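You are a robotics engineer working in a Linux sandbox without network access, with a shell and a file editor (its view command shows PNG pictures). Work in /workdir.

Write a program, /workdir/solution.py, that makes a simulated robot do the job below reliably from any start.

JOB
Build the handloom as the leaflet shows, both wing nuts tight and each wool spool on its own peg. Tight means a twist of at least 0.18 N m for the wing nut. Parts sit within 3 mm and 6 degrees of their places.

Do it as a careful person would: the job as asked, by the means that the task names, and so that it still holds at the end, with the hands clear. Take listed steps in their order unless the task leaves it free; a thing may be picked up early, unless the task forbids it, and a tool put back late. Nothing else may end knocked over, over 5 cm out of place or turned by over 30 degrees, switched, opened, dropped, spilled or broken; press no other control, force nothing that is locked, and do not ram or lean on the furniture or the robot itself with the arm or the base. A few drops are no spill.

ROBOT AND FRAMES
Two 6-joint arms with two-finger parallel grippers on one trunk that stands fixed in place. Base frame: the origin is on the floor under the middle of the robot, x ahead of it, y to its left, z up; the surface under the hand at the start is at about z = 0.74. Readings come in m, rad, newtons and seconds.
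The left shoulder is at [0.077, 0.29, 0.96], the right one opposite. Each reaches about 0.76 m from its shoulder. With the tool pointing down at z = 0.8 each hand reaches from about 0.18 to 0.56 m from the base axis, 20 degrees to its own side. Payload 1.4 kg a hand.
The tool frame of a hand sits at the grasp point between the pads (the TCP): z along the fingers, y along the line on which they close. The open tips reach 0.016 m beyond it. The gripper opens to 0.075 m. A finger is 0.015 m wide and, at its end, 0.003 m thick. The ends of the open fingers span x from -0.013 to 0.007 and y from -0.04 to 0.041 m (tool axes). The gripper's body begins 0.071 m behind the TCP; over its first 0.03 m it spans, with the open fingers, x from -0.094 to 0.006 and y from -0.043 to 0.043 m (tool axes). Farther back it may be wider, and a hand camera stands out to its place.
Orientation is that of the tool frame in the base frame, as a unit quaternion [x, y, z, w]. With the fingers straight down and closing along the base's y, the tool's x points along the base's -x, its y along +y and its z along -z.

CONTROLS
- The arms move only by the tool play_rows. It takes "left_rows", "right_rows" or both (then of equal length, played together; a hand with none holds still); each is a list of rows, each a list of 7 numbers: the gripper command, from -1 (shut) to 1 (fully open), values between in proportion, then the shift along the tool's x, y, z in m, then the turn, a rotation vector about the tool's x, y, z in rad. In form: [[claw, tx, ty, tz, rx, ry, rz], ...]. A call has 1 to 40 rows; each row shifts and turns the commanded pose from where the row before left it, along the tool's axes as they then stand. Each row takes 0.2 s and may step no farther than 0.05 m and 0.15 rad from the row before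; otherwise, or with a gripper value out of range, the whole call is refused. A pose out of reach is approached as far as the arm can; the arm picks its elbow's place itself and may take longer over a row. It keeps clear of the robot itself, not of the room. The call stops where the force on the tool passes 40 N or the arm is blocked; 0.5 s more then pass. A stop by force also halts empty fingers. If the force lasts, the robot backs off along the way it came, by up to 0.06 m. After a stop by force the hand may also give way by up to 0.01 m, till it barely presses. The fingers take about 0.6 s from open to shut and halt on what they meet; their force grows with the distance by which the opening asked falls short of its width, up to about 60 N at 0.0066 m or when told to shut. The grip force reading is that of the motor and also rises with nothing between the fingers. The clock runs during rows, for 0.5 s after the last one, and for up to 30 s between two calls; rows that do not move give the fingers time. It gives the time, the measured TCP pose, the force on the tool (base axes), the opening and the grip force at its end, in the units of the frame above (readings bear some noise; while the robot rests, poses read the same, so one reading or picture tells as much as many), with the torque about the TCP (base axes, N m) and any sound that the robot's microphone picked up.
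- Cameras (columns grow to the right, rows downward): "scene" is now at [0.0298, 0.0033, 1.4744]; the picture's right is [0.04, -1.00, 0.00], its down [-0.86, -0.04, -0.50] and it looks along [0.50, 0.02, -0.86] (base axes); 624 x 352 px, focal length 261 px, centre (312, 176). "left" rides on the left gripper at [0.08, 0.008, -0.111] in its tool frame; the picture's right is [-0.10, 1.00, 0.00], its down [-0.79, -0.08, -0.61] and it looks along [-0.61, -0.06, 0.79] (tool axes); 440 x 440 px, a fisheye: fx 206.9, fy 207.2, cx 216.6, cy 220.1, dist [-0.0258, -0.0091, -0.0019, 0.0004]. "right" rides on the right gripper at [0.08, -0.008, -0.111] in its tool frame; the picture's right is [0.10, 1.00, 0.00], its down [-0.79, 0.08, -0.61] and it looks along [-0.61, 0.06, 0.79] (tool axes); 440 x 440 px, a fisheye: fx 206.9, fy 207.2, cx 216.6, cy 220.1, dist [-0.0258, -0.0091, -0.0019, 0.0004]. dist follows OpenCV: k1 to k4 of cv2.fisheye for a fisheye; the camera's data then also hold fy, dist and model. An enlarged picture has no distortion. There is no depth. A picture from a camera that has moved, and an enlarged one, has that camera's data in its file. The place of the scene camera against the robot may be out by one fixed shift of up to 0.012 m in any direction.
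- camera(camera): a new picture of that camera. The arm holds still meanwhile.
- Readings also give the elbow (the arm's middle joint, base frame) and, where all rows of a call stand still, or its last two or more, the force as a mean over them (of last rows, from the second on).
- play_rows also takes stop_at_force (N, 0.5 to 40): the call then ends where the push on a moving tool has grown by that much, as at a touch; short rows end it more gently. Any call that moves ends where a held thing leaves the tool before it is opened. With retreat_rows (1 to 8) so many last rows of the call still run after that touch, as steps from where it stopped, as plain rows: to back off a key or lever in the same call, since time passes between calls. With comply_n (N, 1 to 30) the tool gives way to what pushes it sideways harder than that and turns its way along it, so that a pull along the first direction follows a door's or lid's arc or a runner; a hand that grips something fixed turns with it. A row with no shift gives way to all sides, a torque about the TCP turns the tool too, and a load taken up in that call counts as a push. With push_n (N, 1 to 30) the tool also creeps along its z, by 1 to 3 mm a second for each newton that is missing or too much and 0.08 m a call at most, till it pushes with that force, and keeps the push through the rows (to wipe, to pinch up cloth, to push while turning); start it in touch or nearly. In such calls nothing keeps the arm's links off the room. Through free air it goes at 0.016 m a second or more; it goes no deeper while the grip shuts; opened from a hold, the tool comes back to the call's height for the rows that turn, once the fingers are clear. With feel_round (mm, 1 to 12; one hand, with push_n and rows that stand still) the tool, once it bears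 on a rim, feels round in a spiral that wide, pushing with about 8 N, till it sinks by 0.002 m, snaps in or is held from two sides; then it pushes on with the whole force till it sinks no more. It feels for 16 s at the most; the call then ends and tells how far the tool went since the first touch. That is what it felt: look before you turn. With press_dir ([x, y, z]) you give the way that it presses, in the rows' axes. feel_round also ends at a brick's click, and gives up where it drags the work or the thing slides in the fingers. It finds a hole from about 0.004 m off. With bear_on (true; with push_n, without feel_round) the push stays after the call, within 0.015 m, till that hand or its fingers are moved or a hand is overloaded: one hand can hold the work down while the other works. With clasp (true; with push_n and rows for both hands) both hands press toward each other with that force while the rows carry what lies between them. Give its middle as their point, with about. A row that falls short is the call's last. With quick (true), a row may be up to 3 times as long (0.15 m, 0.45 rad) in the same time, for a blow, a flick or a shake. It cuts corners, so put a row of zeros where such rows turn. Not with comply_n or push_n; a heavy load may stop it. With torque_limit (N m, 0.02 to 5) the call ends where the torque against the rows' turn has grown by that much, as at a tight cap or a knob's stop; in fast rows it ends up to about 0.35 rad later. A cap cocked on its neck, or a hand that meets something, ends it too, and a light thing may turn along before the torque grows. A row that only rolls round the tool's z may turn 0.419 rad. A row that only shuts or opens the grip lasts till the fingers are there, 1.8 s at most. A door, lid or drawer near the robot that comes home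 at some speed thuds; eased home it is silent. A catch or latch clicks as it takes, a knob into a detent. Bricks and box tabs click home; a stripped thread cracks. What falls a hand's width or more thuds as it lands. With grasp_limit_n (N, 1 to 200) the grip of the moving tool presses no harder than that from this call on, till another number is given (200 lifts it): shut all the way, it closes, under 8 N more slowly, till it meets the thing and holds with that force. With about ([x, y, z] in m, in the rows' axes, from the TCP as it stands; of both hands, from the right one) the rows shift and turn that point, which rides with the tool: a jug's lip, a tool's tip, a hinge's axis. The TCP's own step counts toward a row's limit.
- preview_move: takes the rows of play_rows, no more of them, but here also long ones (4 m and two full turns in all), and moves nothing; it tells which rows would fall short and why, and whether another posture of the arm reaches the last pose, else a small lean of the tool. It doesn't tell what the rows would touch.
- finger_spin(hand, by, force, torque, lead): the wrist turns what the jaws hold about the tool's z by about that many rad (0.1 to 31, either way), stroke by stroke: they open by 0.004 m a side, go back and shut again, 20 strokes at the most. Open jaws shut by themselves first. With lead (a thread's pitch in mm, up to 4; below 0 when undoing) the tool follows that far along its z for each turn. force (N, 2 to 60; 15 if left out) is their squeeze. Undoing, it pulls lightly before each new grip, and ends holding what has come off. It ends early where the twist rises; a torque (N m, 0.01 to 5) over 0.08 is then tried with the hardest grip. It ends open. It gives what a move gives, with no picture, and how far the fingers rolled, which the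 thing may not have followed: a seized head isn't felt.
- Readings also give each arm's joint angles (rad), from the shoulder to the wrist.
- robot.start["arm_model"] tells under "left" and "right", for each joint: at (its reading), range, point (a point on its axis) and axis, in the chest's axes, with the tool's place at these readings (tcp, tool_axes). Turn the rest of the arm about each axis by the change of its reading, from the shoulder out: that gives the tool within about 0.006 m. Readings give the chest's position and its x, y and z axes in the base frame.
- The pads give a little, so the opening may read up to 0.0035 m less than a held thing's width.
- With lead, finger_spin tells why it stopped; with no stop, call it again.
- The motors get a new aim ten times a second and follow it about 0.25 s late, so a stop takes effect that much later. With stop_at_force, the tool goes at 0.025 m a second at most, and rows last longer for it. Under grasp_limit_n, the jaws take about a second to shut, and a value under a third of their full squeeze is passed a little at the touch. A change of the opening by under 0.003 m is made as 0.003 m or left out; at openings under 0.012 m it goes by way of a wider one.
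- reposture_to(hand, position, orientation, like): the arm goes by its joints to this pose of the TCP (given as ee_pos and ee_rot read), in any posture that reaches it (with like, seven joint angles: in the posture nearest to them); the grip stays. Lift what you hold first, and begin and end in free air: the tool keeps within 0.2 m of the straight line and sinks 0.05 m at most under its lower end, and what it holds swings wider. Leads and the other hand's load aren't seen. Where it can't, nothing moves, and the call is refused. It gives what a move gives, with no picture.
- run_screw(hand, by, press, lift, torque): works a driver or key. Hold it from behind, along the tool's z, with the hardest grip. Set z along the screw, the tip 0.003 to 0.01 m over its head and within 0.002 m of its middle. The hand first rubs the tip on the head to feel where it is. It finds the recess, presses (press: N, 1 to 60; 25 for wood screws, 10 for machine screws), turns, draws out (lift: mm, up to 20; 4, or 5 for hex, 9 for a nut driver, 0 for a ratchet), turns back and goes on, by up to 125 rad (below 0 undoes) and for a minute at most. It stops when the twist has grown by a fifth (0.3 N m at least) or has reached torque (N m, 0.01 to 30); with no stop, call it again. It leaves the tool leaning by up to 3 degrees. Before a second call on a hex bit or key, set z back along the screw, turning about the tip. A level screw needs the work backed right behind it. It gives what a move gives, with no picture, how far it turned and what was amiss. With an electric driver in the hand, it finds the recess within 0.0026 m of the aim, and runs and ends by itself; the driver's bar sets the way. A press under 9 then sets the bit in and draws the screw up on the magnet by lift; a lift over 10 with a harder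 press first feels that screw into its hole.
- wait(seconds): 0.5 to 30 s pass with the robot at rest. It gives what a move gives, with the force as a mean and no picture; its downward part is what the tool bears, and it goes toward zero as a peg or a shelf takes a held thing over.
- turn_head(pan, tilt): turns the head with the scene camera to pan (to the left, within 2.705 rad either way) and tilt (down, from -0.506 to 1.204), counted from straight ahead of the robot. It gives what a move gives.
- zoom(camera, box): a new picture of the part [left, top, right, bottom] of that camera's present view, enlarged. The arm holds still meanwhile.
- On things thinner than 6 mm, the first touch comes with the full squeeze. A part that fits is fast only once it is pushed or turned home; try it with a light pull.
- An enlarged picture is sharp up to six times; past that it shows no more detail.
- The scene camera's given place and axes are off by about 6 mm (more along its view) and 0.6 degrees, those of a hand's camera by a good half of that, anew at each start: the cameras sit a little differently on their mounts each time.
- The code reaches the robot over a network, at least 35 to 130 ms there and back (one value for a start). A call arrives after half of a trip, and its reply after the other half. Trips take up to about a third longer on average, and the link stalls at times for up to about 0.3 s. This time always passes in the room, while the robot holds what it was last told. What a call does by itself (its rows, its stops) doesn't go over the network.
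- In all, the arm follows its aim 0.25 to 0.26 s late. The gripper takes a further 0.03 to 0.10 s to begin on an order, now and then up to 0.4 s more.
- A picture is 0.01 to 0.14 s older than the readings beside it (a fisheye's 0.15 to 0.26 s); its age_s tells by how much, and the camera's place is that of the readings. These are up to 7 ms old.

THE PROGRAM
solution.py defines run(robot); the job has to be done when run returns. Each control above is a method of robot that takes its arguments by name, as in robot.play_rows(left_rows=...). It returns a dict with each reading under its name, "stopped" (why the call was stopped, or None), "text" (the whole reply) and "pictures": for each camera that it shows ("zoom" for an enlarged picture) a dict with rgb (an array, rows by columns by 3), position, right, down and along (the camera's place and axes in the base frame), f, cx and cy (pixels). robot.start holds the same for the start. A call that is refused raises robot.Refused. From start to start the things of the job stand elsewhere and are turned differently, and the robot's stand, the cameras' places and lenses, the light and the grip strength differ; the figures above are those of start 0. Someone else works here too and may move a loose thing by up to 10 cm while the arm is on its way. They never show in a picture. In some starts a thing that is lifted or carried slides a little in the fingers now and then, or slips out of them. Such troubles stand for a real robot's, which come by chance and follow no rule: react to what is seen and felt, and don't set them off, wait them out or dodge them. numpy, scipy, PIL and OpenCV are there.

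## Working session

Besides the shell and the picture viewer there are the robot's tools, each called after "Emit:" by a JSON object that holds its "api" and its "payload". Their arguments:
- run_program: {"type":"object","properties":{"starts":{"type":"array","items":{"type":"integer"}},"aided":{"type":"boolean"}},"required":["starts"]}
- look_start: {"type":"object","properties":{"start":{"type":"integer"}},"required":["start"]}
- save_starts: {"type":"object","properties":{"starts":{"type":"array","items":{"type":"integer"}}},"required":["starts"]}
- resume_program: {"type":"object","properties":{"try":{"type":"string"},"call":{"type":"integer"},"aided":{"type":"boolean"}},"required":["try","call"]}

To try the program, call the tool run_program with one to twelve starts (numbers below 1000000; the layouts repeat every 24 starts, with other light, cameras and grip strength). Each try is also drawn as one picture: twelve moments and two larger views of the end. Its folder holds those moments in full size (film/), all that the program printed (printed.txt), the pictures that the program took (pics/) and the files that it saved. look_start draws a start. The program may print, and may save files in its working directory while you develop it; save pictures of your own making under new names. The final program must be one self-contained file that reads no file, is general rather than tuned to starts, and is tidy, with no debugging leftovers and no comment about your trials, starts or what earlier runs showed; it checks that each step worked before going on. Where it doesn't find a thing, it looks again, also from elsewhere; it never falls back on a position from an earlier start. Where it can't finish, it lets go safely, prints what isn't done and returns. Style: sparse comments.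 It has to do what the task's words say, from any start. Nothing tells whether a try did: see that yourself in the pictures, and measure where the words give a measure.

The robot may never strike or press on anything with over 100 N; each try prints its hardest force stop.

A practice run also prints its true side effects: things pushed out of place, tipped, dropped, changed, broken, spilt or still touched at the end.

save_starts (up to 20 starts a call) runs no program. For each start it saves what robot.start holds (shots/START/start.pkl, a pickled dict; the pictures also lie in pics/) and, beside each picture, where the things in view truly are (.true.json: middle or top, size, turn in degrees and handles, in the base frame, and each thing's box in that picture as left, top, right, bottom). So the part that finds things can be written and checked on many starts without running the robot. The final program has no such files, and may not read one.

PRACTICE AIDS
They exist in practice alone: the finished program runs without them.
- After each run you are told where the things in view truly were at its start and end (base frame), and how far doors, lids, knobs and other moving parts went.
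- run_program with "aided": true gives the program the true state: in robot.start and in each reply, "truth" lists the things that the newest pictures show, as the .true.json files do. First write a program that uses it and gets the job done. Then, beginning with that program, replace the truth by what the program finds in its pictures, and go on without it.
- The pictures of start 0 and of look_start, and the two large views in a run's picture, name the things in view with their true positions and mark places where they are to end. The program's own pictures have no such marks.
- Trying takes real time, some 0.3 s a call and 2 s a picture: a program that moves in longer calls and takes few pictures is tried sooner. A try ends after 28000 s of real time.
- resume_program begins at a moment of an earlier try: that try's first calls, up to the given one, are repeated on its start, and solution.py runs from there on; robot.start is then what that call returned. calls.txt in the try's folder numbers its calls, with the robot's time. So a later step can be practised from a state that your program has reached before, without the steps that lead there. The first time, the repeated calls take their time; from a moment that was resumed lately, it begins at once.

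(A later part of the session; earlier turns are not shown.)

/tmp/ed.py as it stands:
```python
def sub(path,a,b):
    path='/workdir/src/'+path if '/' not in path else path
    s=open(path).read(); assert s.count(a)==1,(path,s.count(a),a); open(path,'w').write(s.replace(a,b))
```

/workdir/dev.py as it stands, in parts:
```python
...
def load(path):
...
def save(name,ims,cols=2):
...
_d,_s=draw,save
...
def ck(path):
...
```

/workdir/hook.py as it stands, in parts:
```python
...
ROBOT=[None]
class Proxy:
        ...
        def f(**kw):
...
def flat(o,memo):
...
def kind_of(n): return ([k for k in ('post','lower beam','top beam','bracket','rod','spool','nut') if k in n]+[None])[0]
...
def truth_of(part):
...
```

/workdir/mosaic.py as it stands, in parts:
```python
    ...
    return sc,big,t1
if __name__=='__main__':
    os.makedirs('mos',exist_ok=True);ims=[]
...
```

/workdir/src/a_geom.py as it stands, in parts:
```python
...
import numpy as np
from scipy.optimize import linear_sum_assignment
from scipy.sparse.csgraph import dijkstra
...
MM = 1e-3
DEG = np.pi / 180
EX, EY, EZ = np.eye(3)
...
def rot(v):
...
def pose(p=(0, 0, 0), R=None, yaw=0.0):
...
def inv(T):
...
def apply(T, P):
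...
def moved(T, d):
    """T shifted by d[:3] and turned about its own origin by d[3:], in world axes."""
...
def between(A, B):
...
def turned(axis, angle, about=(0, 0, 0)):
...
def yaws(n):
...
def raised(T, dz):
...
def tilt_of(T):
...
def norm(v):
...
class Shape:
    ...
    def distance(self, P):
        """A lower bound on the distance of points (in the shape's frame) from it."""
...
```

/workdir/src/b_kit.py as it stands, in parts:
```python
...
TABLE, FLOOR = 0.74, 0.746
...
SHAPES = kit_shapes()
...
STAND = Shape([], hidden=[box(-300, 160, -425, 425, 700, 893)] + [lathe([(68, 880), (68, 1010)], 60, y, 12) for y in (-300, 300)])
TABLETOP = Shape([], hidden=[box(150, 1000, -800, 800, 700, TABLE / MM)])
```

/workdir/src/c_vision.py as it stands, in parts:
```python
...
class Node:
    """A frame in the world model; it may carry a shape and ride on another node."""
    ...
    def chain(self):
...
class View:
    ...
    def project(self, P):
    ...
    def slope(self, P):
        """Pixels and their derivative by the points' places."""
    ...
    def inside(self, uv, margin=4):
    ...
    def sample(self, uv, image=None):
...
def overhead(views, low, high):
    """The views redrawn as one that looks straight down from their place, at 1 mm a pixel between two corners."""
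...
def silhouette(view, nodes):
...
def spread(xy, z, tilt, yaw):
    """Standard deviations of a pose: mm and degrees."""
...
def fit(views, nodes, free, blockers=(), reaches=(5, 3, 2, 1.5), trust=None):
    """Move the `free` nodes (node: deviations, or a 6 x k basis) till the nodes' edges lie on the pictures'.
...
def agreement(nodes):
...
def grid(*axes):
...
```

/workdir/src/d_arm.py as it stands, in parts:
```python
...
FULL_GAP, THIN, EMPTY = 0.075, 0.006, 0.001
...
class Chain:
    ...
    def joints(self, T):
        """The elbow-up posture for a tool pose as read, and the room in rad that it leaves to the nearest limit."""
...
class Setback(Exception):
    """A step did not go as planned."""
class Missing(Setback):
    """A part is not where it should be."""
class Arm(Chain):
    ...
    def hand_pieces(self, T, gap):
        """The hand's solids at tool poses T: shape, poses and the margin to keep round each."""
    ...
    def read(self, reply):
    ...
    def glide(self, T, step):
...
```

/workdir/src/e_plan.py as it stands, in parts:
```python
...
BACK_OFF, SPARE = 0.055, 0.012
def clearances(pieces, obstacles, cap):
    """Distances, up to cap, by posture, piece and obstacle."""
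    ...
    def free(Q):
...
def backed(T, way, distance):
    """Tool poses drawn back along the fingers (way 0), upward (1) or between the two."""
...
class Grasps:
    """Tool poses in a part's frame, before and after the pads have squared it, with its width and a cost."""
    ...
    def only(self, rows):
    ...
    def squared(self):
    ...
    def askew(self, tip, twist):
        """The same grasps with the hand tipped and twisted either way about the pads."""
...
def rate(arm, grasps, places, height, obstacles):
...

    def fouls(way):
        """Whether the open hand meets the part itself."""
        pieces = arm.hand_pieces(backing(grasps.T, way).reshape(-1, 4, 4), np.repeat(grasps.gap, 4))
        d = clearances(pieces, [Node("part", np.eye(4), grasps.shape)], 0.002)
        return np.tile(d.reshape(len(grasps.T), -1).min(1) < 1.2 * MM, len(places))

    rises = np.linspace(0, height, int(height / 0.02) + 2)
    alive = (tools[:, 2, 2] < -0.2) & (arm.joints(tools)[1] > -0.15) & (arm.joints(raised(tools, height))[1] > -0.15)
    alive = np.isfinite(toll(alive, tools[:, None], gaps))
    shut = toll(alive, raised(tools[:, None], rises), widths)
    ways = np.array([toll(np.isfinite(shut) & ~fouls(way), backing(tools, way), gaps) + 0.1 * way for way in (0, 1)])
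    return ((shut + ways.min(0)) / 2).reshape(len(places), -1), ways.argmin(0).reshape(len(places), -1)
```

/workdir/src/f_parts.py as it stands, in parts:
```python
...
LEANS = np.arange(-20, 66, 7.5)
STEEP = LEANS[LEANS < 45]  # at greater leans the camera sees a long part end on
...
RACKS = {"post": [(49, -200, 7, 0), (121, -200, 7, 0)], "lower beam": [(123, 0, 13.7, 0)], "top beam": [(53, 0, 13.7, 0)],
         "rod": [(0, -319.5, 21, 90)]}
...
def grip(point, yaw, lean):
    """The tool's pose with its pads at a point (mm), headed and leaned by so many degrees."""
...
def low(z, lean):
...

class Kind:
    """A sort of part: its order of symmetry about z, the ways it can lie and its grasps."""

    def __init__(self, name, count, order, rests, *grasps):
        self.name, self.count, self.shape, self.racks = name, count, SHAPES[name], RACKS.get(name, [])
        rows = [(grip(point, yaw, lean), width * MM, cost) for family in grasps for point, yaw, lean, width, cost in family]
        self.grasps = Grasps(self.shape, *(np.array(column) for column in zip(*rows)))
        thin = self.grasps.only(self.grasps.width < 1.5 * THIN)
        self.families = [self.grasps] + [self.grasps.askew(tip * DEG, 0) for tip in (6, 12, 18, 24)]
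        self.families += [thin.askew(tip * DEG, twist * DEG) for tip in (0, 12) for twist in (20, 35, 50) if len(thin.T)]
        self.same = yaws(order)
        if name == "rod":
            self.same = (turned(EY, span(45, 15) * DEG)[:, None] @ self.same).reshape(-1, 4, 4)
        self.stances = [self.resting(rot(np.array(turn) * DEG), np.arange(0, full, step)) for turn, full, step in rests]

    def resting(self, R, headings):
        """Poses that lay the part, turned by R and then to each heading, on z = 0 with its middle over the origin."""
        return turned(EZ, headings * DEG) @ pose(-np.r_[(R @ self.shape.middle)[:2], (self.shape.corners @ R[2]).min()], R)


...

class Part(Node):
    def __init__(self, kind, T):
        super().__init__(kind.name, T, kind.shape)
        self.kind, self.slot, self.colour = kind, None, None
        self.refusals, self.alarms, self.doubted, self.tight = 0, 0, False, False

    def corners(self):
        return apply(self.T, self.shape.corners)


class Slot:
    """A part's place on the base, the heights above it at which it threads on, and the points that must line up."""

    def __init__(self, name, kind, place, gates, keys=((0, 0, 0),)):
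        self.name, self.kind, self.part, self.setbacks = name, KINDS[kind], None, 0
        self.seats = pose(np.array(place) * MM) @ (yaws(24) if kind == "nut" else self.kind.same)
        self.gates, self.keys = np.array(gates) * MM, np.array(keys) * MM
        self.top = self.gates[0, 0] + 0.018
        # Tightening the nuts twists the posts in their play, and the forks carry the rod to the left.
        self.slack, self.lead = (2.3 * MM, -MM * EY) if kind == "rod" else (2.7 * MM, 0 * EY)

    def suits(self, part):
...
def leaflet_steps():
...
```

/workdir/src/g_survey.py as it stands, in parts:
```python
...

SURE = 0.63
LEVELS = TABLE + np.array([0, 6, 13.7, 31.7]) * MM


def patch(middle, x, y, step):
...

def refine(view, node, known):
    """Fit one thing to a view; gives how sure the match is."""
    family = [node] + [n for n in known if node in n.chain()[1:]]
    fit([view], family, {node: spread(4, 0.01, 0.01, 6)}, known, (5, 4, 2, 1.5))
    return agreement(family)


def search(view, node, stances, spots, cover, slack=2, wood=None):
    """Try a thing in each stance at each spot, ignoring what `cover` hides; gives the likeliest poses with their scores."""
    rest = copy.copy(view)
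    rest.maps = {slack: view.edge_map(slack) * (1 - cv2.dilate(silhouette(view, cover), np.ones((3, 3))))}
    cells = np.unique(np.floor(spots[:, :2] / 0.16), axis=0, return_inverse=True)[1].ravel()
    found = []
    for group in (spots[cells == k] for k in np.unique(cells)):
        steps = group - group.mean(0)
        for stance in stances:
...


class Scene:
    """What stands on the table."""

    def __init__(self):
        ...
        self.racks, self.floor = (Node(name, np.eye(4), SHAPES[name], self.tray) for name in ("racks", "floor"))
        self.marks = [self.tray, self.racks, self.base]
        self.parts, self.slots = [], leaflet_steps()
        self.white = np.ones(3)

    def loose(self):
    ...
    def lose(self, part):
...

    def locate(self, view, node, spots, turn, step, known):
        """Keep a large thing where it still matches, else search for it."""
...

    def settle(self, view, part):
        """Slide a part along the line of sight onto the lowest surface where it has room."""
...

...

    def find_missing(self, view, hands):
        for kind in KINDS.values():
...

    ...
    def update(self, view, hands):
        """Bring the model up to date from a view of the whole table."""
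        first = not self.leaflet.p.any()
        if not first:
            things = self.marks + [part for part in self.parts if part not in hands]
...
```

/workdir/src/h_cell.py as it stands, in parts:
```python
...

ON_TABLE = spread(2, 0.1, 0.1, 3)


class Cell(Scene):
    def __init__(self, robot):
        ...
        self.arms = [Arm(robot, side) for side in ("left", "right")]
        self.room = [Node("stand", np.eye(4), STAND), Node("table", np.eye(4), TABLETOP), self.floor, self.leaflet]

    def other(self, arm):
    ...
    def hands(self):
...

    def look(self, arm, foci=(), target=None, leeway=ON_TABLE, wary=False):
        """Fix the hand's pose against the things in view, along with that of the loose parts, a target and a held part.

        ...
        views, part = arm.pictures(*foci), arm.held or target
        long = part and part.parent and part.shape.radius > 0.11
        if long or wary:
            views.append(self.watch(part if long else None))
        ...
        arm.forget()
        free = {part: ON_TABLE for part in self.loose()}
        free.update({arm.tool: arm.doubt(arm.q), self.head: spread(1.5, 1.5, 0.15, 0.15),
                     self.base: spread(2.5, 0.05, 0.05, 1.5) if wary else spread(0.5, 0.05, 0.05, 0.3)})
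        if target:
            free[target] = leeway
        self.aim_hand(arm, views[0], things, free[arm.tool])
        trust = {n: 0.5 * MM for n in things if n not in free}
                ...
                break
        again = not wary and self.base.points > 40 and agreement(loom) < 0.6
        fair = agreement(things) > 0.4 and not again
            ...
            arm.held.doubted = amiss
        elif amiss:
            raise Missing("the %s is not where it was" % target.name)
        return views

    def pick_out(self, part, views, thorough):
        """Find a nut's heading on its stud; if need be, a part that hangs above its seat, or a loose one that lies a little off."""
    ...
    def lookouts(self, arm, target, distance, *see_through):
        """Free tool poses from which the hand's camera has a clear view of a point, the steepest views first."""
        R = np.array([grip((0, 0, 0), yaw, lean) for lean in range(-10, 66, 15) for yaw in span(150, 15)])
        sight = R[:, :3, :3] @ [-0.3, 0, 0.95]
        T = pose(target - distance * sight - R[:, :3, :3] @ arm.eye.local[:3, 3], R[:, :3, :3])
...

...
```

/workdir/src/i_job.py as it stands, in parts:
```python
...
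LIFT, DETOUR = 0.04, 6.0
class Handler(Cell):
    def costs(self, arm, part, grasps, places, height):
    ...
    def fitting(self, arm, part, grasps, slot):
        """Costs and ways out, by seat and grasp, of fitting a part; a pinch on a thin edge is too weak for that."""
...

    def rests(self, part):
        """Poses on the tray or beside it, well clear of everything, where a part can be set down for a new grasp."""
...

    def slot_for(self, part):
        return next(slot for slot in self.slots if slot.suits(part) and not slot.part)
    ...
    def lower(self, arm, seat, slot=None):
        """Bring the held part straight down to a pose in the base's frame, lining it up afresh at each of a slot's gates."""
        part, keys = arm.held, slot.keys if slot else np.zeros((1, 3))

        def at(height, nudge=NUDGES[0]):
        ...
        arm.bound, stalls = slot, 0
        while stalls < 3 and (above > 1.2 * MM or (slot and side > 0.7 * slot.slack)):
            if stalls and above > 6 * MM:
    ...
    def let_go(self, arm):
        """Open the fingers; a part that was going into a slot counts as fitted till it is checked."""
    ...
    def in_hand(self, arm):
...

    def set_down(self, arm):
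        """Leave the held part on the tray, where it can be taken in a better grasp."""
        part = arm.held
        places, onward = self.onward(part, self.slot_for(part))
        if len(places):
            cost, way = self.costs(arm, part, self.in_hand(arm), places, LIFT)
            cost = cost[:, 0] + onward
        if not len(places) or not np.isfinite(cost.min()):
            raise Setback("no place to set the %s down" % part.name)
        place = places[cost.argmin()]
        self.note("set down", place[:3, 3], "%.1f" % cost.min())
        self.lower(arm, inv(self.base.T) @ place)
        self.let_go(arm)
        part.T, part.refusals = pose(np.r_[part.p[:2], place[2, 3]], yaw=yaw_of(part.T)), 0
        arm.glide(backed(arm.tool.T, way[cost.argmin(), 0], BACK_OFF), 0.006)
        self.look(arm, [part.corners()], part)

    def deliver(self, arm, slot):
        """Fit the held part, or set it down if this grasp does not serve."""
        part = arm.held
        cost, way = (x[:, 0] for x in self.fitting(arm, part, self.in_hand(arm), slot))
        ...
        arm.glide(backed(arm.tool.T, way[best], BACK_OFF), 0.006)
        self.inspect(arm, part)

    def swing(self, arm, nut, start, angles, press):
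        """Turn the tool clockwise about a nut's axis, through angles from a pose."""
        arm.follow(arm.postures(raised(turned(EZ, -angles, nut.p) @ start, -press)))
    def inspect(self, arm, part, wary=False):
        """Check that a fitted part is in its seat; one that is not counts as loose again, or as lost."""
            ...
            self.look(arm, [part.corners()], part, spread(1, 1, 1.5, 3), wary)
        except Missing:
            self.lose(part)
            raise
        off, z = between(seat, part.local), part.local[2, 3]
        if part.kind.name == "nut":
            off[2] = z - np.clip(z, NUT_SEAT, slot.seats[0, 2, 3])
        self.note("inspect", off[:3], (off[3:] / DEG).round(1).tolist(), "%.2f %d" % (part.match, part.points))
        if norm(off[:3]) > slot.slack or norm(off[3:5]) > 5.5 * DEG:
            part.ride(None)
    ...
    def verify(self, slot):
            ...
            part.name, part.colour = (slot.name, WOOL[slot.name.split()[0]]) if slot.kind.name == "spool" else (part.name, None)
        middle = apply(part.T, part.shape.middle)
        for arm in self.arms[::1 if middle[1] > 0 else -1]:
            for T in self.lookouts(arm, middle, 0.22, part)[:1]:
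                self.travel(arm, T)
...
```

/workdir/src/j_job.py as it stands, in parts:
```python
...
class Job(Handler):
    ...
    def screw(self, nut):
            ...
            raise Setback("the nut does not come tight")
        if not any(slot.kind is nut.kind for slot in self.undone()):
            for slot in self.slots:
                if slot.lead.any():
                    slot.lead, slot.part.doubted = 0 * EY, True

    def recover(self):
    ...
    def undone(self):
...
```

```bash
cd /workdir && cat > /tmp/e2.py <<'E'
exec(open('/tmp/ed.py').read())
s=open('src/f_parts.py').read()
a=s.index('class Kind:');b=s.index('class Part(Node)')
s=s[:a]+'''class Stance:
    """A way to lie: rolled about the part's z, then tipped over. One that is tipped only a little falls upright."""

    def __init__(self, shape, roll, tip, full=360, step=15):
        R = rot(EX * tip * DEG) @ rot(EZ * roll * DEG)
        self.T = pose(-np.r_[(R @ shape.middle)[:2], (shape.corners @ R[2]).min()], R)
        self.headings = turned(EZ, np.arange(0, full, step) * DEG) @ self.T
        self.upright = tip < 50
        self.fall = inv(self.T) @ Stance(shape, roll, 0).T if tip and self.upright else np.eye(4)


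class Kind:
    """A sort of part: its symmetry about z, its stances, its grasps, and the pinches that serve when it has fallen over."""

    def __init__(self, name, count, order, stances, grasps, pinches=(), tipping=0):
        self.name, self.count, self.shape, self.racks = name, count, SHAPES[name], RACKS.get(name, [])
        self.grasps = self.table([(grip(point, yaw, lean), width, cost) for point, yaw, lean, width, cost in grasps])
        thin = self.grasps.only(self.grasps.width < 1.5 * THIN)
        self.families = [self.grasps] + [self.grasps.askew(tip * DEG, 0) for tip in (6, 12, 18, 24)]
        self.families += [thin.askew(tip * DEG, twist * DEG) for tip in (0, 12) for twist in (20, 35, 50) if len(thin.T)]
        self.rescue = self.table([(grip(point, yaw, lean) @ pose(-back * MM * EZ), width, back) for point, yaw, width in pinches
                                  for lean in span(175, 5) for back in (0, 1.5, 3, 4.5, 6)]) if pinches else None
        self.same = yaws(order)
        if name == "rod":
            self.same = (turned(EY, span(45, 15) * DEG)[:, None] @ self.same).reshape(-1, 4, 4)
        if name == "spool":
            self.same = np.vstack([self.same, turned(EY, np.pi, self.shape.middle) @ self.same])
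        self.stances = [Stance(self.shape, *stance) for stance in stances]
        sides = [roll for roll, tip, *_ in stances if tip == 90 and roll % 90 == 0]
        self.lays = self.stances[:1] + [Stance(self.shape, roll, tip) for tip in (tipping, 90) for roll in sides] + self.stances[1:2]

    def table(self, rows):
        T, width, cost = (np.array(column) for column in zip(*rows))
        return Grasps(self.shape, T, width * MM, cost)


FLAT = [(0, 0, 180, 3)]
KINDS = {kind.name: kind for kind in (
    Kind("post", 2, 4, [(-90, 91.9, 360, 4), (0, 0, 90, 15)],
         [((0, 0, 150), 0, a, 15.7, abs(a - 25) / 100) for a in np.arange(-20, 81, 10)],
         [((0, 0, 150), 0, 15.7), ((0, 0, 120), 0, 15.7), ((0, 0, 85), 0, 21)]),
    Kind("lower beam", 1, 2, FLAT, [((0, -118, 14), 90, a, 34, (a - 45) / 10) for a in (48, 50, 52)]
         + [((0, y, low(9, a)), 90, a, 34, (y / 90) ** 2) for y in range(-90, 91, 30) for a in STEEP]),
    Kind("top beam", 1, 2, FLAT, [((0, y, low(6, a)), 90, a, 34, (y / 90) ** 2) for y in range(-75, 76, 25) for a in STEEP]),
    Kind("rod", 1, 2, FLAT, [((0, y, low(-1, a)), 90, a, 14, (y / 70) ** 2) for y in range(-60, 61, 20) for a in STEEP]),
    Kind("spool", 4, 24, [(0, 0, 1, 1), (-90, 90, 180, 10)],
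         [((0, 0, z), 0, a, 37, abs(z - 30) / 40) for z in (28, 36) for a in LEANS], [((0, 0, 28), 0, 37)], 12),
    Kind("bracket", 2, 1, [(0, 0), (0, 90), (180, 90), (-90, 90), (-90, 172.4)],
         [((0, 0, low(8, a)), yaw, a, 32, 0) for yaw in (0, 180) for a in LEANS]
         + [((-46.5, 0, low(z, a)), yaw, a, 16, z / 10) for z in (10, 13) for yaw in (0, 180) for a in LEANS]
         + [((-17, 0, low(9, a)), yaw, a, 66, 1) for yaw in (90, -90) for a in LEANS]
         + [((-46.6, 0, low(15, a)), yaw, a, 6.7, 3) for yaw in (90, -90) for a in LEANS],
         [((0, 0, 8), yaw, 32) for yaw in (0, 180)] + [((-46.5, 0, 10), yaw, 16) for yaw in (0, 180)]
         + [((-17, 0, 9), yaw, 66) for yaw in (90, -90)], 35),
    Kind("nut", 2, 2, [(0, 0, 180, 18), (0, 127), (0, 90), (-18, 90), (18, 90)],
         [((0, 0, low(7.8, a)), 0, a, 17, 0) for a in LEANS] + [((0, 0, 13.5), 90, a, 41, 1) for a in LEANS]
         + [((x, 0, 16), 0, a, 3.6, 2.5) for x in (-16, 16) for a in LEANS],
         [((0, 0, 14), yaw, 40) for yaw in (90, 72, 108)], 30))}


'''+s[b:]
open('src/f_parts.py','w').write(s)
E
python3 /tmp/e2.py; cat /tmp/p.py | head -50
```

```text
# dry planning of the whole job: no robot
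from dev import *
V=len(sys.argv)<3
def mock(job):
    travel=job.travel
    def follow(a,p):
        if len(p)>3 and sys._getframe(2).f_code.co_name in('travel','withdraw'):
            d=clearance(a,np.array([a.q]+list(p)),job.obstacles(a.held))
            if d.min()<min(d[0],d[-1],0.012)-0.002 or (sys._getframe(2).f_code.co_name=='withdraw' and d[-1]<0.012): print('   tight',sys._getframe(2).f_code.co_name,job.undone()[0].name,(d*1e3).round().astype(int).tolist()[:40])
        a.update(p[-1])
    def put(arm,T): arm.update(arm.postures(T[None])[0])
    for a in job.arms:
        a.go_home=lambda a=a:setattr(a,'parked',True)
        a.follow=lambda p,a=a:follow(a,p)
        def jaws(g,a=a,**k): a.gap=min(g,.075);a.update(a.q)
        a.jaws=a.unclamp=jaws
    def take(arm,part,grasp,way):
        travel(arm,backed(part.T@grasp.T,way,BACK_OFF),grasp.gap);put(arm,part.T@grasp.T);arm.jaws(grasp.width-.0005)
        part.ride(arm.tool);part.local=inv(grasp.square);arm.held=part
    def lower(arm,seat,slot=None):
        T=job.base.T@seat@inv(arm.held.local)
        if not arm.bound: travel(arm,raised(T,slot.top if slot else .03))
        put(arm,T);arm.bound=slot
    job.take,job.lower=take,lower;job.look=lambda *a,**k:None
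    job.inspect=lambda arm,part:setattr(part,'doubted',False)
def dry(s):
    job=shot_job(s);out=[];t0=time.time()
    notes=[];job.note=lambda *a:(notes.append(a),V and Scene.note(job,*a))
    mock(job)
    def do(slot,label):
        txt=label+':';t1=time.time()
        try:
            for k in range(5):
                if slot.part: break
                job.work_on(slot) if any(map(slot.suits,job.parts)) else (_ for _ in ()).throw(Setback('missing'))
                job.work_on(slot)
            txt+='>'.join(n[2][0]+n[3]+('s'+n[8][5:] if float(n[8][5:])>1 else '')+('('+n[4]+')' if n[1]!=slot.name else '') for n in notes if n[0]=='plan')
            if not slot.part: txt+='LOOP'
            if slot.kind.name=='nut' and slot.part:
                nut=slot.part;w,_=job.wrench(nut);side,lean,h,n=job.next_stroke(nut,w,None,False);ok=np.isfinite(w)
                txt+='(t%d %s%d n%d any %d)'%([n for n in notes if n[0]=='deliver'][-1][2],'lr'[side],lean,n,ok.any((0,2)).sum()*5)
        except Setback as e:
            txt+='FAIL '+str(e)
            for a in job.arms:
                if a.held: a.held.ride(None);a.held=None
                a.bound=None;a.update(a.joints(a.home)[0]);a.parked=True
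        if not slot.part:
            ps=[p for p in job.parts if slot.suits(p)]
            if ps: ps[0].T=job.base.T@slot.seats[0];job.seat(ps[0],slot)
        if slot.part: slot.part.tight=True
```

```bash
cd /workdir && cat > /tmp/e3.py <<'E'
exec(open('/tmp/ed.py').read())
sub('f_parts.py','''        sides = [roll for roll, tip, *_ in stances if tip == 90 and roll % 90 == 0]
        self.lays = self.stances[:1] + [Stance(self.shape, roll, tip) for tip in (tipping, 90) for roll in sides] + self.stances[1:2]
''','''        sides = [roll for roll, tip, *_ in stances if tip == 90 and roll % 90 == 0]
        self.lays = self.stances[:1] + [Stance(self.shape, roll, tip) for tip in (tipping, 90) for roll in sides]
''')
sub('f_parts.py','[(-90, 91.9, 360, 4), (0, 0, 90, 15)]','[(-90, 90, 360, 4), (0, 0, 90, 15)]')
sub('f_parts.py','''        self.refusals, self.alarms, self.doubted, self.tight = 0, 0, False, False

    def corners(self):
        return apply(self.T, self.shape.corners)
''','''        self.refusals, self.alarms, self.doubted, self.tight = 0, 0, False, False

    def corners(self):
        return apply(self.T, self.shape.corners)

    def middle(self):
        return apply(self.T, self.shape.middle)

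    def fallen(self):
        return self.kind.rescue is not None and tilt_of(self.T) > 45 * DEG

    def leeway(self):
        """How freely a loose part may be moved to fit a picture."""
        return spread(2, 0.5, 3, 3) if tilt_of(self.T) > DEG and self.kind.name != "rod" else spread(2, 0.1, 0.1, 3)
''')
sub('f_parts.py','''        self.seats = pose(np.array(place) * MM) @ (yaws(24) if kind == "nut" else self.kind.same)
''','''        turns = yaws(24) if kind == "nut" else self.kind.same
        self.seats = pose(np.array(place) * MM) @ turns[turns[:, 2, 2] > 0]
''')
sub('f_parts.py','''        self.slack, self.lead = (2.3 * MM, -MM * EY) if kind == "rod" else (2.7 * MM, 0 * EY)
''','''        self.slack = np.array([2.7, 1.6 if kind == "rod" else 2.7, 2.7]) * MM
        self.lead = -0.8 * MM * EY * (kind == "rod")
''')
# planner
sub('e_plan.py','''    alive = (tools[:, 2, 2] < -0.2) & (arm.joints(tools)[1] > -0.15) & (arm.joints(raised(tools, height))[1] > -0.15)
''','''    alive = (tools[:, 2, 2] < -0.2) & (abs(tools[:, 2, 1]) < 0.75)
    alive &= (arm.joints(tools)[1] > -0.15) & (arm.joints(raised(tools, height))[1] > -0.15)
''')
sub('e_plan.py','''        return np.tile(d.reshape(len(grasps.T), -1).min(1) < 1.2 * MM, len(places))
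''','''        return ((d.reshape(len(grasps.T), -1).min(1) < 1.2 * MM) | (way * (places[:, 2, 2, None] < 0.5) > 0)).ravel()
''')
sub('e_plan.py','''        """Whether the open hand meets the part itself."""''','''        """Whether the open hand meets the part itself; one that lies is only approached along the fingers."""''')
s=open('src/i_job.py').read()
a=s.index('    def rests(self, part):');b=s.index('    def slot_for(')
s=s[:a]+'''    def rests(self, part, lay):
        """Poses on the tray or beside it, well clear of everything, where a part can be set down for a new grasp."""
        spots = patch([0, 0, 0], 0.12, 0.48, 0.04)
        spots[:, 2] = (FLOOR - TABLE) * (abs(spots[:, 1]) < 0.37)
        spots, others = apply(self.tray.T, spots), [n for n in self.marks + self.parts if n is not part]
        room = np.min([n.shape.distance(apply(inv(n.T), spots + 0.007 * EZ)) for n in others], 0)
        sides = [], []
        for spot in spots[np.argsort(np.hypot(*(spots - self.base.p)[:, :2].T) - 4 * np.minimum(room, 0.08))]:
            found = sides[int(spot[1] > self.base.p[1])]
            if len(found) < 100:
                places = pose(spot) @ yaws(12) @ lay.T
                found += list(places[clearances([(part.shape, places, 0)], others, 0.02).min((1, 2)) > 0.008])
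        return np.reshape(sides[0] + sides[1], (-1, 4, 4))

    def handiest(self, arm, grasps, cost, T):
        """The few cheapest grasps that keep the hand off the table when the part lies on it in the pose T."""
        tools = pose((0.5, 0, TABLE)) @ T @ grasps.T
        rows = np.flatnonzero(np.isfinite(cost) & (tools[:, 2, 2] < -0.2) & (abs(tools[:, 2, 1]) < 0.75))
        if len(rows):
            rows = rows[clearances(arm.hand_pieces(tools[rows], grasps.gap[rows]), [self.table], 0.002).min((1, 2)) > 1.2 * MM]
        return rows[np.argsort(cost[rows])[:8]]

    def onward(self, part, slot, lay):
        """The places where a part can be laid so, and the cost of taking it on from each to its slot."""
        places, grasps = self.rests(part, lay), part.kind.grasps if lay.upright else part.kind.rescue
        total = np.full(len(places), np.inf)
        for arm in self.arms if len(places) else ():
            put = self.fitting(arm, part, grasps, slot)[0].min(0) + grasps.cost
            best = self.handiest(arm, grasps, put, lay.T @ lay.fall)
            if len(best):
                total = np.minimum(total, (self.costs(arm, part, grasps.only(best), places @ lay.fall, LIFT)[0] + put[best]).min(1))
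        return places, np.minimum(total, 4 * DETOUR)

    def plan(self, slot, parts):
        """The best way to take one of some parts, in a grasp that can fit it or else set it down; None if there is none."""
        kind, plans, takes, onward = slot.kind, [(np.inf, None)], [], {}

        def best():
            return min(plans, key=lambda plan: plan[0])

        def add(put, arm, part, grasps, take, way):
            turn, i = np.unravel_index((take + put).argmin(), take.shape)
            plans.append((take[turn, i] + put[i], (arm, part, kind.same[turn], grasps.only(i), way[turn, i])))

        for grasps, part, arm in itertools.product(kind.families + [kind.rescue], parts, self.arms):
            if grasps and part.fallen() == (grasps is kind.rescue) and (grasps is kind.grasps or best()[0] > grasps.cost.min() + 2):
                take, way = self.costs(arm, part, grasps, part.T @ kind.same, LIFT)
                take = take + grasps.cost + self.rng.uniform(0, min(slot.setbacks, 3), take.shape)
                rows = np.flatnonzero(np.isfinite(take.min(0)))
                if len(rows):
                    takes.append((arm, part, grasps.only(rows), take[:, rows], way[:, rows]))
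                    add(self.fitting(arm, part, grasps.only(rows), slot)[0].min(0), *takes[-1])
        for lay in kind.lays:
            for arm, part, grasps, take, way in takes:
                rows = self.handiest(arm, grasps.squared(), take.min(0), lay.T)
                if len(rows) and best()[0] > take[:, rows].min() + DETOUR:
                    places, then = onward[part, lay] = onward.get((part, lay)) or self.onward(part, slot, lay)
                    if len(places):
                        put = self.costs(arm, part, grasps.only(rows).squared(), places, LIFT)[0] + then[:, None]
                        add(put.min(0) + DETOUR - 2, arm, part, grasps.only(rows), take[:, rows], way[:, rows])
            if best()[1]:
                break
        self.cost = best()[0]
        return best()[1]

'''+s[b:]
a=s.index('    def set_down(');b=s.index('    def deliver(')
s=s[:a]+'''    def set_down(self, arm):
        """Leave the held part on the tray, as nearly upright as this grasp allows, to be taken in a better one."""
        part, grasp = arm.held, self.in_hand(arm)
        for lay in part.kind.lays:
            if len(self.handiest(arm, grasp, grasp.cost, lay.T)):
                places, onward = self.onward(part, self.slot_for(part), lay)
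                cost, way = self.costs(arm, part, grasp, places, LIFT) if len(places) else (np.full((1, 1), np.inf), None)
                if np.isfinite(cost.min()):
                    break
        else:
            raise Setback("no place to set the %s down" % part.name)
        best = (cost[:, 0] + onward).argmin()
        self.note("set down", places[best, :3, 3], "tip %.0f cost %.1f %.1f" % (tilt_of(lay.T) / DEG, cost[best, 0], onward[best]))
        self.lower(arm, inv(self.base.T) @ places[best])
        self.let_go(arm)
        part.T, part.refusals = moved(places[best], between(places[best], part.T) * [1, 1, 0, 0, 0, 1]) @ lay.fall, 0
        arm.glide(backed(arm.tool.T, way[best, 0], BACK_OFF), 0.006)
        self.look(arm, [part.corners()], part)

'''+s[b:]
open('src/i_job.py','w').write(s)
sub('i_job.py','''        part, keys = arm.held, slot.keys if slot else np.zeros((1, 3))
''','''        part, keys = arm.held, slot.keys if slot else arm.held.shape.middle[None]
''')
sub('i_job.py','side > 0.7 * slot.slack)','side > 0.7 * slot.slack.min())')
sub('i_job.py','''        off, z = between(seat, part.local), part.local[2, 3]
''','''        off, z = between(pose(slot.lead) @ seat, part.local), part.local[2, 3]
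''')
sub('i_job.py','''if norm(off[:3]) > slot.slack or''','''if norm(off[:3] / slot.slack) > 1 or''')
sub('i_job.py','''        self.inspect(arm, part)

    def swing(''','''        self.inspect(arm, part)
        part.doubted = part.kind.name == "rod"  # this hand sees it end on

    def swing(''')
sub('i_job.py','''        middle = apply(part.T, part.shape.middle)
        for arm in self.arms[::1 if middle[1] > 0 else -1]:
            for T in self.lookouts(arm, middle, 0.22, part)[:1]:''','''        for arm in self.arms[::1 if part.middle()[1] > 0 else -1]:
            for T in self.lookouts(arm, part.middle(), 0.22, part)[:1]:''')
sub('j_job.py','''        if not any(slot.kind is nut.kind for slot in self.undone()):
            for slot in self.slots:
                if slot.lead.any():
                    slot.lead, slot.part.doubted = 0 * EY, True
''','''        for slot in self.slots:
            if slot.kind.name == "rod" and slot.part:
                slot.lead, slot.part.doubted = slot.lead * any(s.kind is nut.kind for s in self.undone()), True
''')
sub('h_cell.py','''ON_TABLE = spread(2, 0.1, 0.1, 3)


''','')
sub('h_cell.py','''        self.room = [Node("stand", np.eye(4), STAND), Node("table", np.eye(4), TABLETOP), self.floor, self.leaflet]
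''','''        self.room = [Node("stand", np.eye(4), STAND), self.table, self.floor, self.leaflet]
''')
sub('h_cell.py','leeway=ON_TABLE, wary=False','leeway=None, wary=False')
sub('h_cell.py','free = {part: ON_TABLE for part in self.loose()}','free = {part: part.leeway() for part in self.loose()}')
sub('h_cell.py','''        if target:
            free[target] = leeway
''','''        if leeway is not None:
            free[target] = leeway
''')
sub('h_cell.py','''        long = part and part.parent and part.shape.radius > 0.11
''','''        rod = part and part.kind.name == "rod"
        long = rod or (part and part.parent and part.shape.radius > 0.11)
''')
sub('h_cell.py','''        again = not wary and''','''        if rod:
            align_ends(views, part, before[part])
            arm.anchor = arm.held and part.local
        again = not wary and''')
sub('h_cell.py','''        elif amiss:
            raise Missing(''','''        elif amiss:
            if not target.slot:
                self.rule_out(target)
                self.find_missing(overhead(views, target.p[:2] - 0.16, target.p[:2] + 0.16), arm.body[:4])
            raise Missing(''')
sub('h_cell.py','''        """Free tool poses from which the hand's camera has a clear view of a point, the steepest views first."""
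        R = np.array([grip((0, 0, 0), yaw, lean) for lean in range(-10, 66, 15) for yaw in span(150, 15)])
''','''        """Free tool poses from which the hand's camera has a clear view of a point, the squarest and steepest first."""
        R = np.array([grip((0, 0, 0), *turn) for turn in sorted(grid(span(150, 15), np.arange(-10, 66, 15)), key=norm)])
''')
# survey
s=open('src/g_survey.py').read()
a=s.index('def refine(');b=s.index('def search(')
s=s[:a]+'''def align_ends(views, rod, before):
    """A rod looks alike all along: put it where both its ends show, or else as far along as it was before."""
    rod.local = rod.local @ pose((inv(rod.local) @ before)[1, 3] * EY)
    shifts, edges = span(0.1, 0.25 * MM), np.zeros((2, 801))
    for view, (edge, end) in itertools.product(views, zip(edges, (-1, 1))):
        eye, y = apply(inv(rod.T), view.eye.p), end * rod.shape.half[1] + shifts
        rim = np.outer(y, EY) + np.outer(np.sign(end * (y - eye[1])), eye * [1, 0, 1]) * 6 * MM / np.hypot(eye[0], eye[2])
        uv, J = view.slope(apply(rod.T, rim))
        out = end * J @ rod.T[:3, 1]
        scale = np.linalg.norm(out, axis=1, keepdims=True)
        far, inner, outer = (view.sample(uv + k * out / scale) for k in (-6, -1.2, 1.2))
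        step = (np.linalg.norm(outer - inner, axis=1) - np.linalg.norm(inner - far, axis=1)) / (inner.mean(1) + 40)
        wood = (far[:, 0] > 1.1 * far[:, 2]) & (far.mean(1) > outer.mean(1))
        edge += step.clip(0, 1) * wood * view.inside(uv) * (scale[:, 0] * MM > 0.5)
    both = np.sqrt(gaussian_filter1d(edges, 2).prod(0))
    Scene.note(None, "   ends %.2f" % both.max(), shifts[both.argmax()], "next %.2f" % both[abs(shifts - shifts[both.argmax()]) > 3 * MM].max())
    if both.max() > 0.2:
        rod.local = rod.local @ pose(shifts[both.argmax()] * EY)


def refine(view, node, known):
    """Fit one thing to a view; gives how sure the match is."""
    family, before = [node] + [n for n in known if node in n.chain()[1:]], node.local
    fit([view], family, {node: spread(4, 0.01, 0.01, 6)}, known, (5, 4, 2, 1.5))
    if node.name == "rod":
        align_ends([view], node, before)
    return agreement(family)


'''+s[b:]
a=s.index('    def settle(');b=s.index('    def find_missing(')
s=s[:a]+'''    def settle(self, view, part, known):
        """Slide a part along the line of sight onto the lowest surface where it has room; a long one may lean."""
        T, P = part.T, apply(part.T, part.shape.skin)
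        middle, bottom = P.mean(0), part.corners()[:, 2].min()
        sole = ((0.7 * P + 0.3 * middle) * [1, 1, 0] + (bottom + 2.5 * MM) * EZ)[P[:, 2] < P[:, 2].min() + 1.5 * MM]
        sight, ground = middle - view.eye.p, [self.floor, self.racks, self.base] + [n for n in self.loose() if "beam" in n.name]
        if part.shape.radius > 0.09 and abs(T[2, part.shape.half.argmax()]) < 0.5:
            for _ in range(4):
                lean(part, sight, ground + [self.tray] + [n for n in self.loose() if n.name == "rod"])
                refine(view, part, known)
            return
        for level in LEVELS:
            shift = sight * (level - bottom) / sight[2]
            part.T = pose(shift) @ T
            if all(n.shape.distance(apply(inv(n.T), sole + shift)).min() > 0 for n in ground):
                break

    def guesses(self, view, part, known):
        """Batches of scored poses to try: in the racks, then in each stance on the table and on top of the low things."""
        yield [(0.6, self.tray.T @ pose(np.array(place) * MM, yaw=yaw * DEG)) for *place, yaw in part.kind.racks]
        rgb = cv2.blur(view.rgb, (3, 3)) / self.white
        warm = np.clip(((rgb[..., 0] - rgb[..., 2]) / (rgb.sum(2) + 0.1) - 0.02) / 0.04, 0, 1).astype(np.float32)
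        wood = None if part.kind.name == "spool" else warm * (1 - silhouette(view, known))
        level = apply(self.tray.T, patch([0.1, 0, FLOOR - TABLE], 0.315, 0.6, 0.003))
        uv = view.project(level + 0.02 * EZ)
        level = level[view.inside(uv) & (wood is None or view.sample(uv, cv2.blur(wood, (41, 41)))[:, 0] > 0.05)]
        above = np.vstack([apply(self.base.T, patch([0, 0, 0.0257], 0.075, 0.135, 0.003)),
                           apply(self.tray.T, patch([0.08, -0.04, 0.0317], 0.075, 0.18, 0.003))])
        tall = [n for n in known if n not in self.marks and not (n in self.loose() and "beam" in n.name)]
        for stance in part.kind.stances:
            if self.surveys > 1 or stance.upright:
                yield search(view, part, stance.headings, level, known, wood=wood)
                yield search(view, part, stance.headings, above[view.inside(view.project(above))], tall)

    def find(self, view, kind, hands):
        """Look for one more part of a kind."""
        part, known = Part(kind, np.eye(4)), hands + self.marks + self.parts + [self.leaflet]
        best, where = 0.0, None
        for lying, batch in enumerate(self.guesses(view, part, known)):
            for score, part.T in batch:
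                if score > 0.3 and refine(view, part, known) > 0.3:
                    if lying:
                        self.settle(view, part, known)
                    sure = (3 * refine(view, part, known) + score) / 4
                    sure -= 0.1 * sum(k is kind and norm(P.mean(0) - part.middle()) < 6 * MM and abs(up - part.T[2, 2]) < 0.3
                                      for k, P, up in self.ghosts)
                    core = apply(part.T, 0.7 * part.shape.skin + 0.3 * part.shape.middle)
                    if sure > best and all((n.shape.distance(apply(inv(n.T), core)) < 0).mean() < 0.1 for n in self.parts):
                        best, where = sure, part.T
            if best > (SURE if self.surveys < 2 or not lying else CERTAIN):
                break
        self.note("   find", kind.name, "%.2f" % best, where if where is None else (apply(where, part.shape.middle) * 1e3).round().tolist() + [round(tilt_of(where) / DEG)])
        if best > SURE:
            part.T = where
            self.parts.append(part)
        return best > SURE

'''+s[b:]
s=s.replace('''class Scene:
''','''def lean(part, sight, ground):
    """Lower a long part along a line of sight, and tip it, till it rests on the things under it."""
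    inner = part.shape.skin - np.clip(part.shape.skin - part.shape.middle, -3 * MM, 3 * MM)
    P, heights = apply(part.T, part.shape.skin), TABLE + np.arange(0, 45, 0.5) * MM
    columns = (apply(part.T, inner)[:, None] * [1, 1, 0] + np.outer(heights, EZ)).reshape(-1, 3)
    filled = np.any([n.shape.distance(apply(inv(n.T), columns)) < 0 for n in ground], 0).reshape(len(P), -1)
    axis, slopes = part.T[:3, part.shape.half.argmax()], span(0.4, 0.003)
    lifts = (np.where(filled, heights + 0.25 * MM, TABLE).max(1) - P[:, 2] - np.outer(slopes, (P - P.mean(0)) @ axis)).max(1)
    part.T = pose(sight / sight[2] * lifts.min()) @ turned(np.cross(axis, EZ), slopes[lifts.argmin()], P.mean(0)) @ part.T


class Scene:
''')
s=s.replace('''SURE = 0.63
LEVELS = TABLE + np.array([0, 6, 13.7, 31.7]) * MM
''','''SURE, CERTAIN = 0.63, 0.8
LEVELS = TABLE + np.array([0, 6, 13.7, 26.4, 29.5, 31.7, 35.4]) * MM
''')
s=s.replace('''        self.marks = [self.tray, self.racks, self.base]
        self.parts, self.slots = [], leaflet_steps()
        self.white = np.ones(3)
''','''        self.table, self.marks = Node("table", np.eye(4), TABLETOP), [self.tray, self.racks, self.base]
        self.parts, self.ghosts, self.slots = [], [], leaflet_steps()
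        self.white, self.surveys = np.ones(3), 0
''')
s=s.replace('''    def locate(self''','''    def rule_out(self, part):
        """Note that a close look did not bear out a loose part's pose."""
        self.ghosts.append((part.kind, part.corners(), part.T[2, 2]))
        self.lose(part)

    def locate(self''')
s=s.replace('''        first = not self.leaflet.p.any()
''','''        first, self.surveys = not self.leaflet.p.any(), self.surveys + 1
''')
s=s.replace('''        self.ghosts.append((part.kind, part.corners(), part.T[2, 2]))''','''        self.ghosts.append((part.kind, part.middle(), part.T[2, 2]))''')
s=s.replace('''norm(P.mean(0) - part.middle()) < 6 * MM''','''norm(p - part.middle()) < 6 * MM''').replace('for k, P, up in self.ghosts','for k, p, up in self.ghosts')
open('src/g_survey.py','w').write(s)
sub('a_geom.py','from scipy.optimize','from scipy.ndimage import gaussian_filter1d\nfrom scipy.optimize')
sub('i_job.py','''        except Missing:
            self.lose(part)
            raise
''','''        except Missing:
            self.lose(part)
            raise
''')
E
python3 /tmp/e3.py && ./mk.sh x/full.py && cat > /tmp/f.py <<'E'
# offline: find fallen parts in the drop run's surveys
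from dev import *
R=sys.argv[1]
def upgrade(job):
    job.ghosts=[];job.surveys=3;job.table=job.room[1]
    for s,n in zip(job.slots,leaflet_steps()): s.slack,s.lead,s.seats=n.slack,n.lead,n.seats
    return job
def sview(f,job):
    rgb,fo,c,T,tr=pickle.load(open(f,'rb'));v=object.__new__(View);v.rgb=rgb.astype(np.float32);v.f,v.c,v.dist,v.maps=fo,c,None,{};v.size=np.array(rgb.shape[1::-1]);v.eye=Node('e',T,parent=job.head);return v,tr
if __name__=='__main__':
  ims=[]
  for s in sys.argv[2:]:
    d=f'/workdir/runs/{R}_start{s}';f=sorted(glob.glob(d+'/o/*_s.pkl'))[-1];n=int(f[-10:-6])
    job=upgrade(ck(d+f'/ck{n}.pkl'));v,tr=sview(f,job);ROBOT[0].truth=tr
    Scene.note=lambda s,*a:None
    t0=time.time();old=list(job.parts);job.update(v,job.hands());out=[]
    ok=[(p,min((t for t in tr if kind_of(t['name'])==p.kind.name),key=lambda t:norm(p.middle()-t['centre']),default=None)) for p in job.parts]
    OFF[:2]=np.median([p.middle()-t['centre'] for p,t in ok if t and p in old],0)[:2]
    for p in job.parts:
        if p not in old or p.name=='rod': out.append('%s %.2f/%d %s'%(p.name,p.match,p.points,truth_of(p)[9:]))
    miss=[k for k in KINDS if sum(p.kind.name==k for p in job.parts)<KINDS[k].count]
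    print(s,'%.0fs'%(time.time()-t0),'; '.join(out).replace('  ',' '),'MISSING',miss,flush=True)
    Image.fromarray(draw2(v,job.marks+job.parts,job.marks+job.parts,scale=1)).save(f[:-4]+'.jpg',quality=88)
    ROBOT[0].calls=n;memo={};root=flat(job,memo);pickle.dump((root,memo,n),open(d+'/new.pkl','wb'))
E
(./py /tmp/f.py 036 4 7 8 12 16 21 > /tmp/f1.txt 2>&1 & ./py /tmp/f.py 036 3 13 2 5 18 20 > /tmp/f2.txt 2>&1; wait); cat /tmp/f1.txt /tmp/f2.txt
```

```text
2149 solution.py
4 57s rod 0.98/134 [ 0.8 0.2 -0. ] tilt 0.0/63; bracket 0.40/95 [-0.2 -0.9 -0.1] tilt 90.0/90; nut 1.00/10 [ 1.9 -0.9 -1.9] tilt 90.0/90 MISSING ['post', 'spool']
7 7s rod 0.97/135 [-12.2  0.7 -0.1] tilt 0.0/9; orange spool 0.41/52 [ 1.7 1.4 -1.9] tilt 90.0/90 MISSING []
8 45s rod 0.94/131 [-17.2  0.7  0. ] tilt 0.0/9; post 0.54/176 [-0.5 0.2 -1.7] tilt 90.0/89 MISSING ['nut']
12 70s post 0.41/168 [ 3. -2.2 0.5] tilt 90.5/90; rod 0.58/83 [ 80.4 570.7 29.7] tilt 0.0/112; nut 1.00/10 [ 6.1 -3.1 -0.3] tilt 127.0/127 MISSING []
16 55s post 0.33/164 [-0.7 -1.3 -0.3] tilt 89.0/89; rod 0.60/92 [ 90.6 542.9 29.7] tilt 0.2/105; nut 0.50/35 [-2.1 -0.3 -0.3] tilt 127.0/127 MISSING []
21 47s rod 1.00/131 [-2.9 0.5 -0. ] tilt 0.0/9; post 0.46/163 [-1.2 0.8 0.3] tilt 90.9/90; bracket 0.42/87 [-0.2 -0.4 -0.4] tilt 172.4/173; nut 1.00/10 [-2.3 1.4 0.7] tilt 127.0/135 MISSING []
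3 47s rod 1.00/133 [-3.7 -0.1 -0. ] tilt 0.0/9; post 0.52/171 [-2.2 0.1 -0.5] tilt 89.0/89; bracket 1.00/8 [ 1.1 -1.3 -0.1] tilt 90.0/90; nut 0.60/15 [ 54.7 332.1 19. ] tilt 90.0/0 MISSING []
13 45s rod 0.89/133 [-1.9 0. -0. ] tilt 0.0/27 MISSING ['post', 'nut']
2 49s rod 1.00/133 [ 3.3 -0.2 0. ] tilt 0.0/81; post 0.49/172 [ 1.8 -0.8 -0.1] tilt 91.9/92 MISSING ['nut']
5 8s rod 1.00/131 [-2.  0.4 0. ] tilt 0.0/9; nut 0.72/35 [ 1.1 0.4 -2.8] tilt 127.0/127 MISSING []
18 37s rod 0.99/129 [ 8.5 -7.8 -12. ] tilt 0.0/27; post 0.36/156 [ 0.7 0.1 -0.2] tilt 90.0/90; cream spool 0.64/61 [ 0.5 0.1 -1.9] tilt 90.0/90; nut 0.67/12 [-0.9 0.6 0.6] tilt 90.0/90 MISSING []
20 41s rod 0.97/130 [-1.7 -1.8 -4. ] tilt 0.0/19; blue spool 0.59/30 [ 1.6 1.2 -1.9] tilt 90.0/90 MISSING ['post']
```

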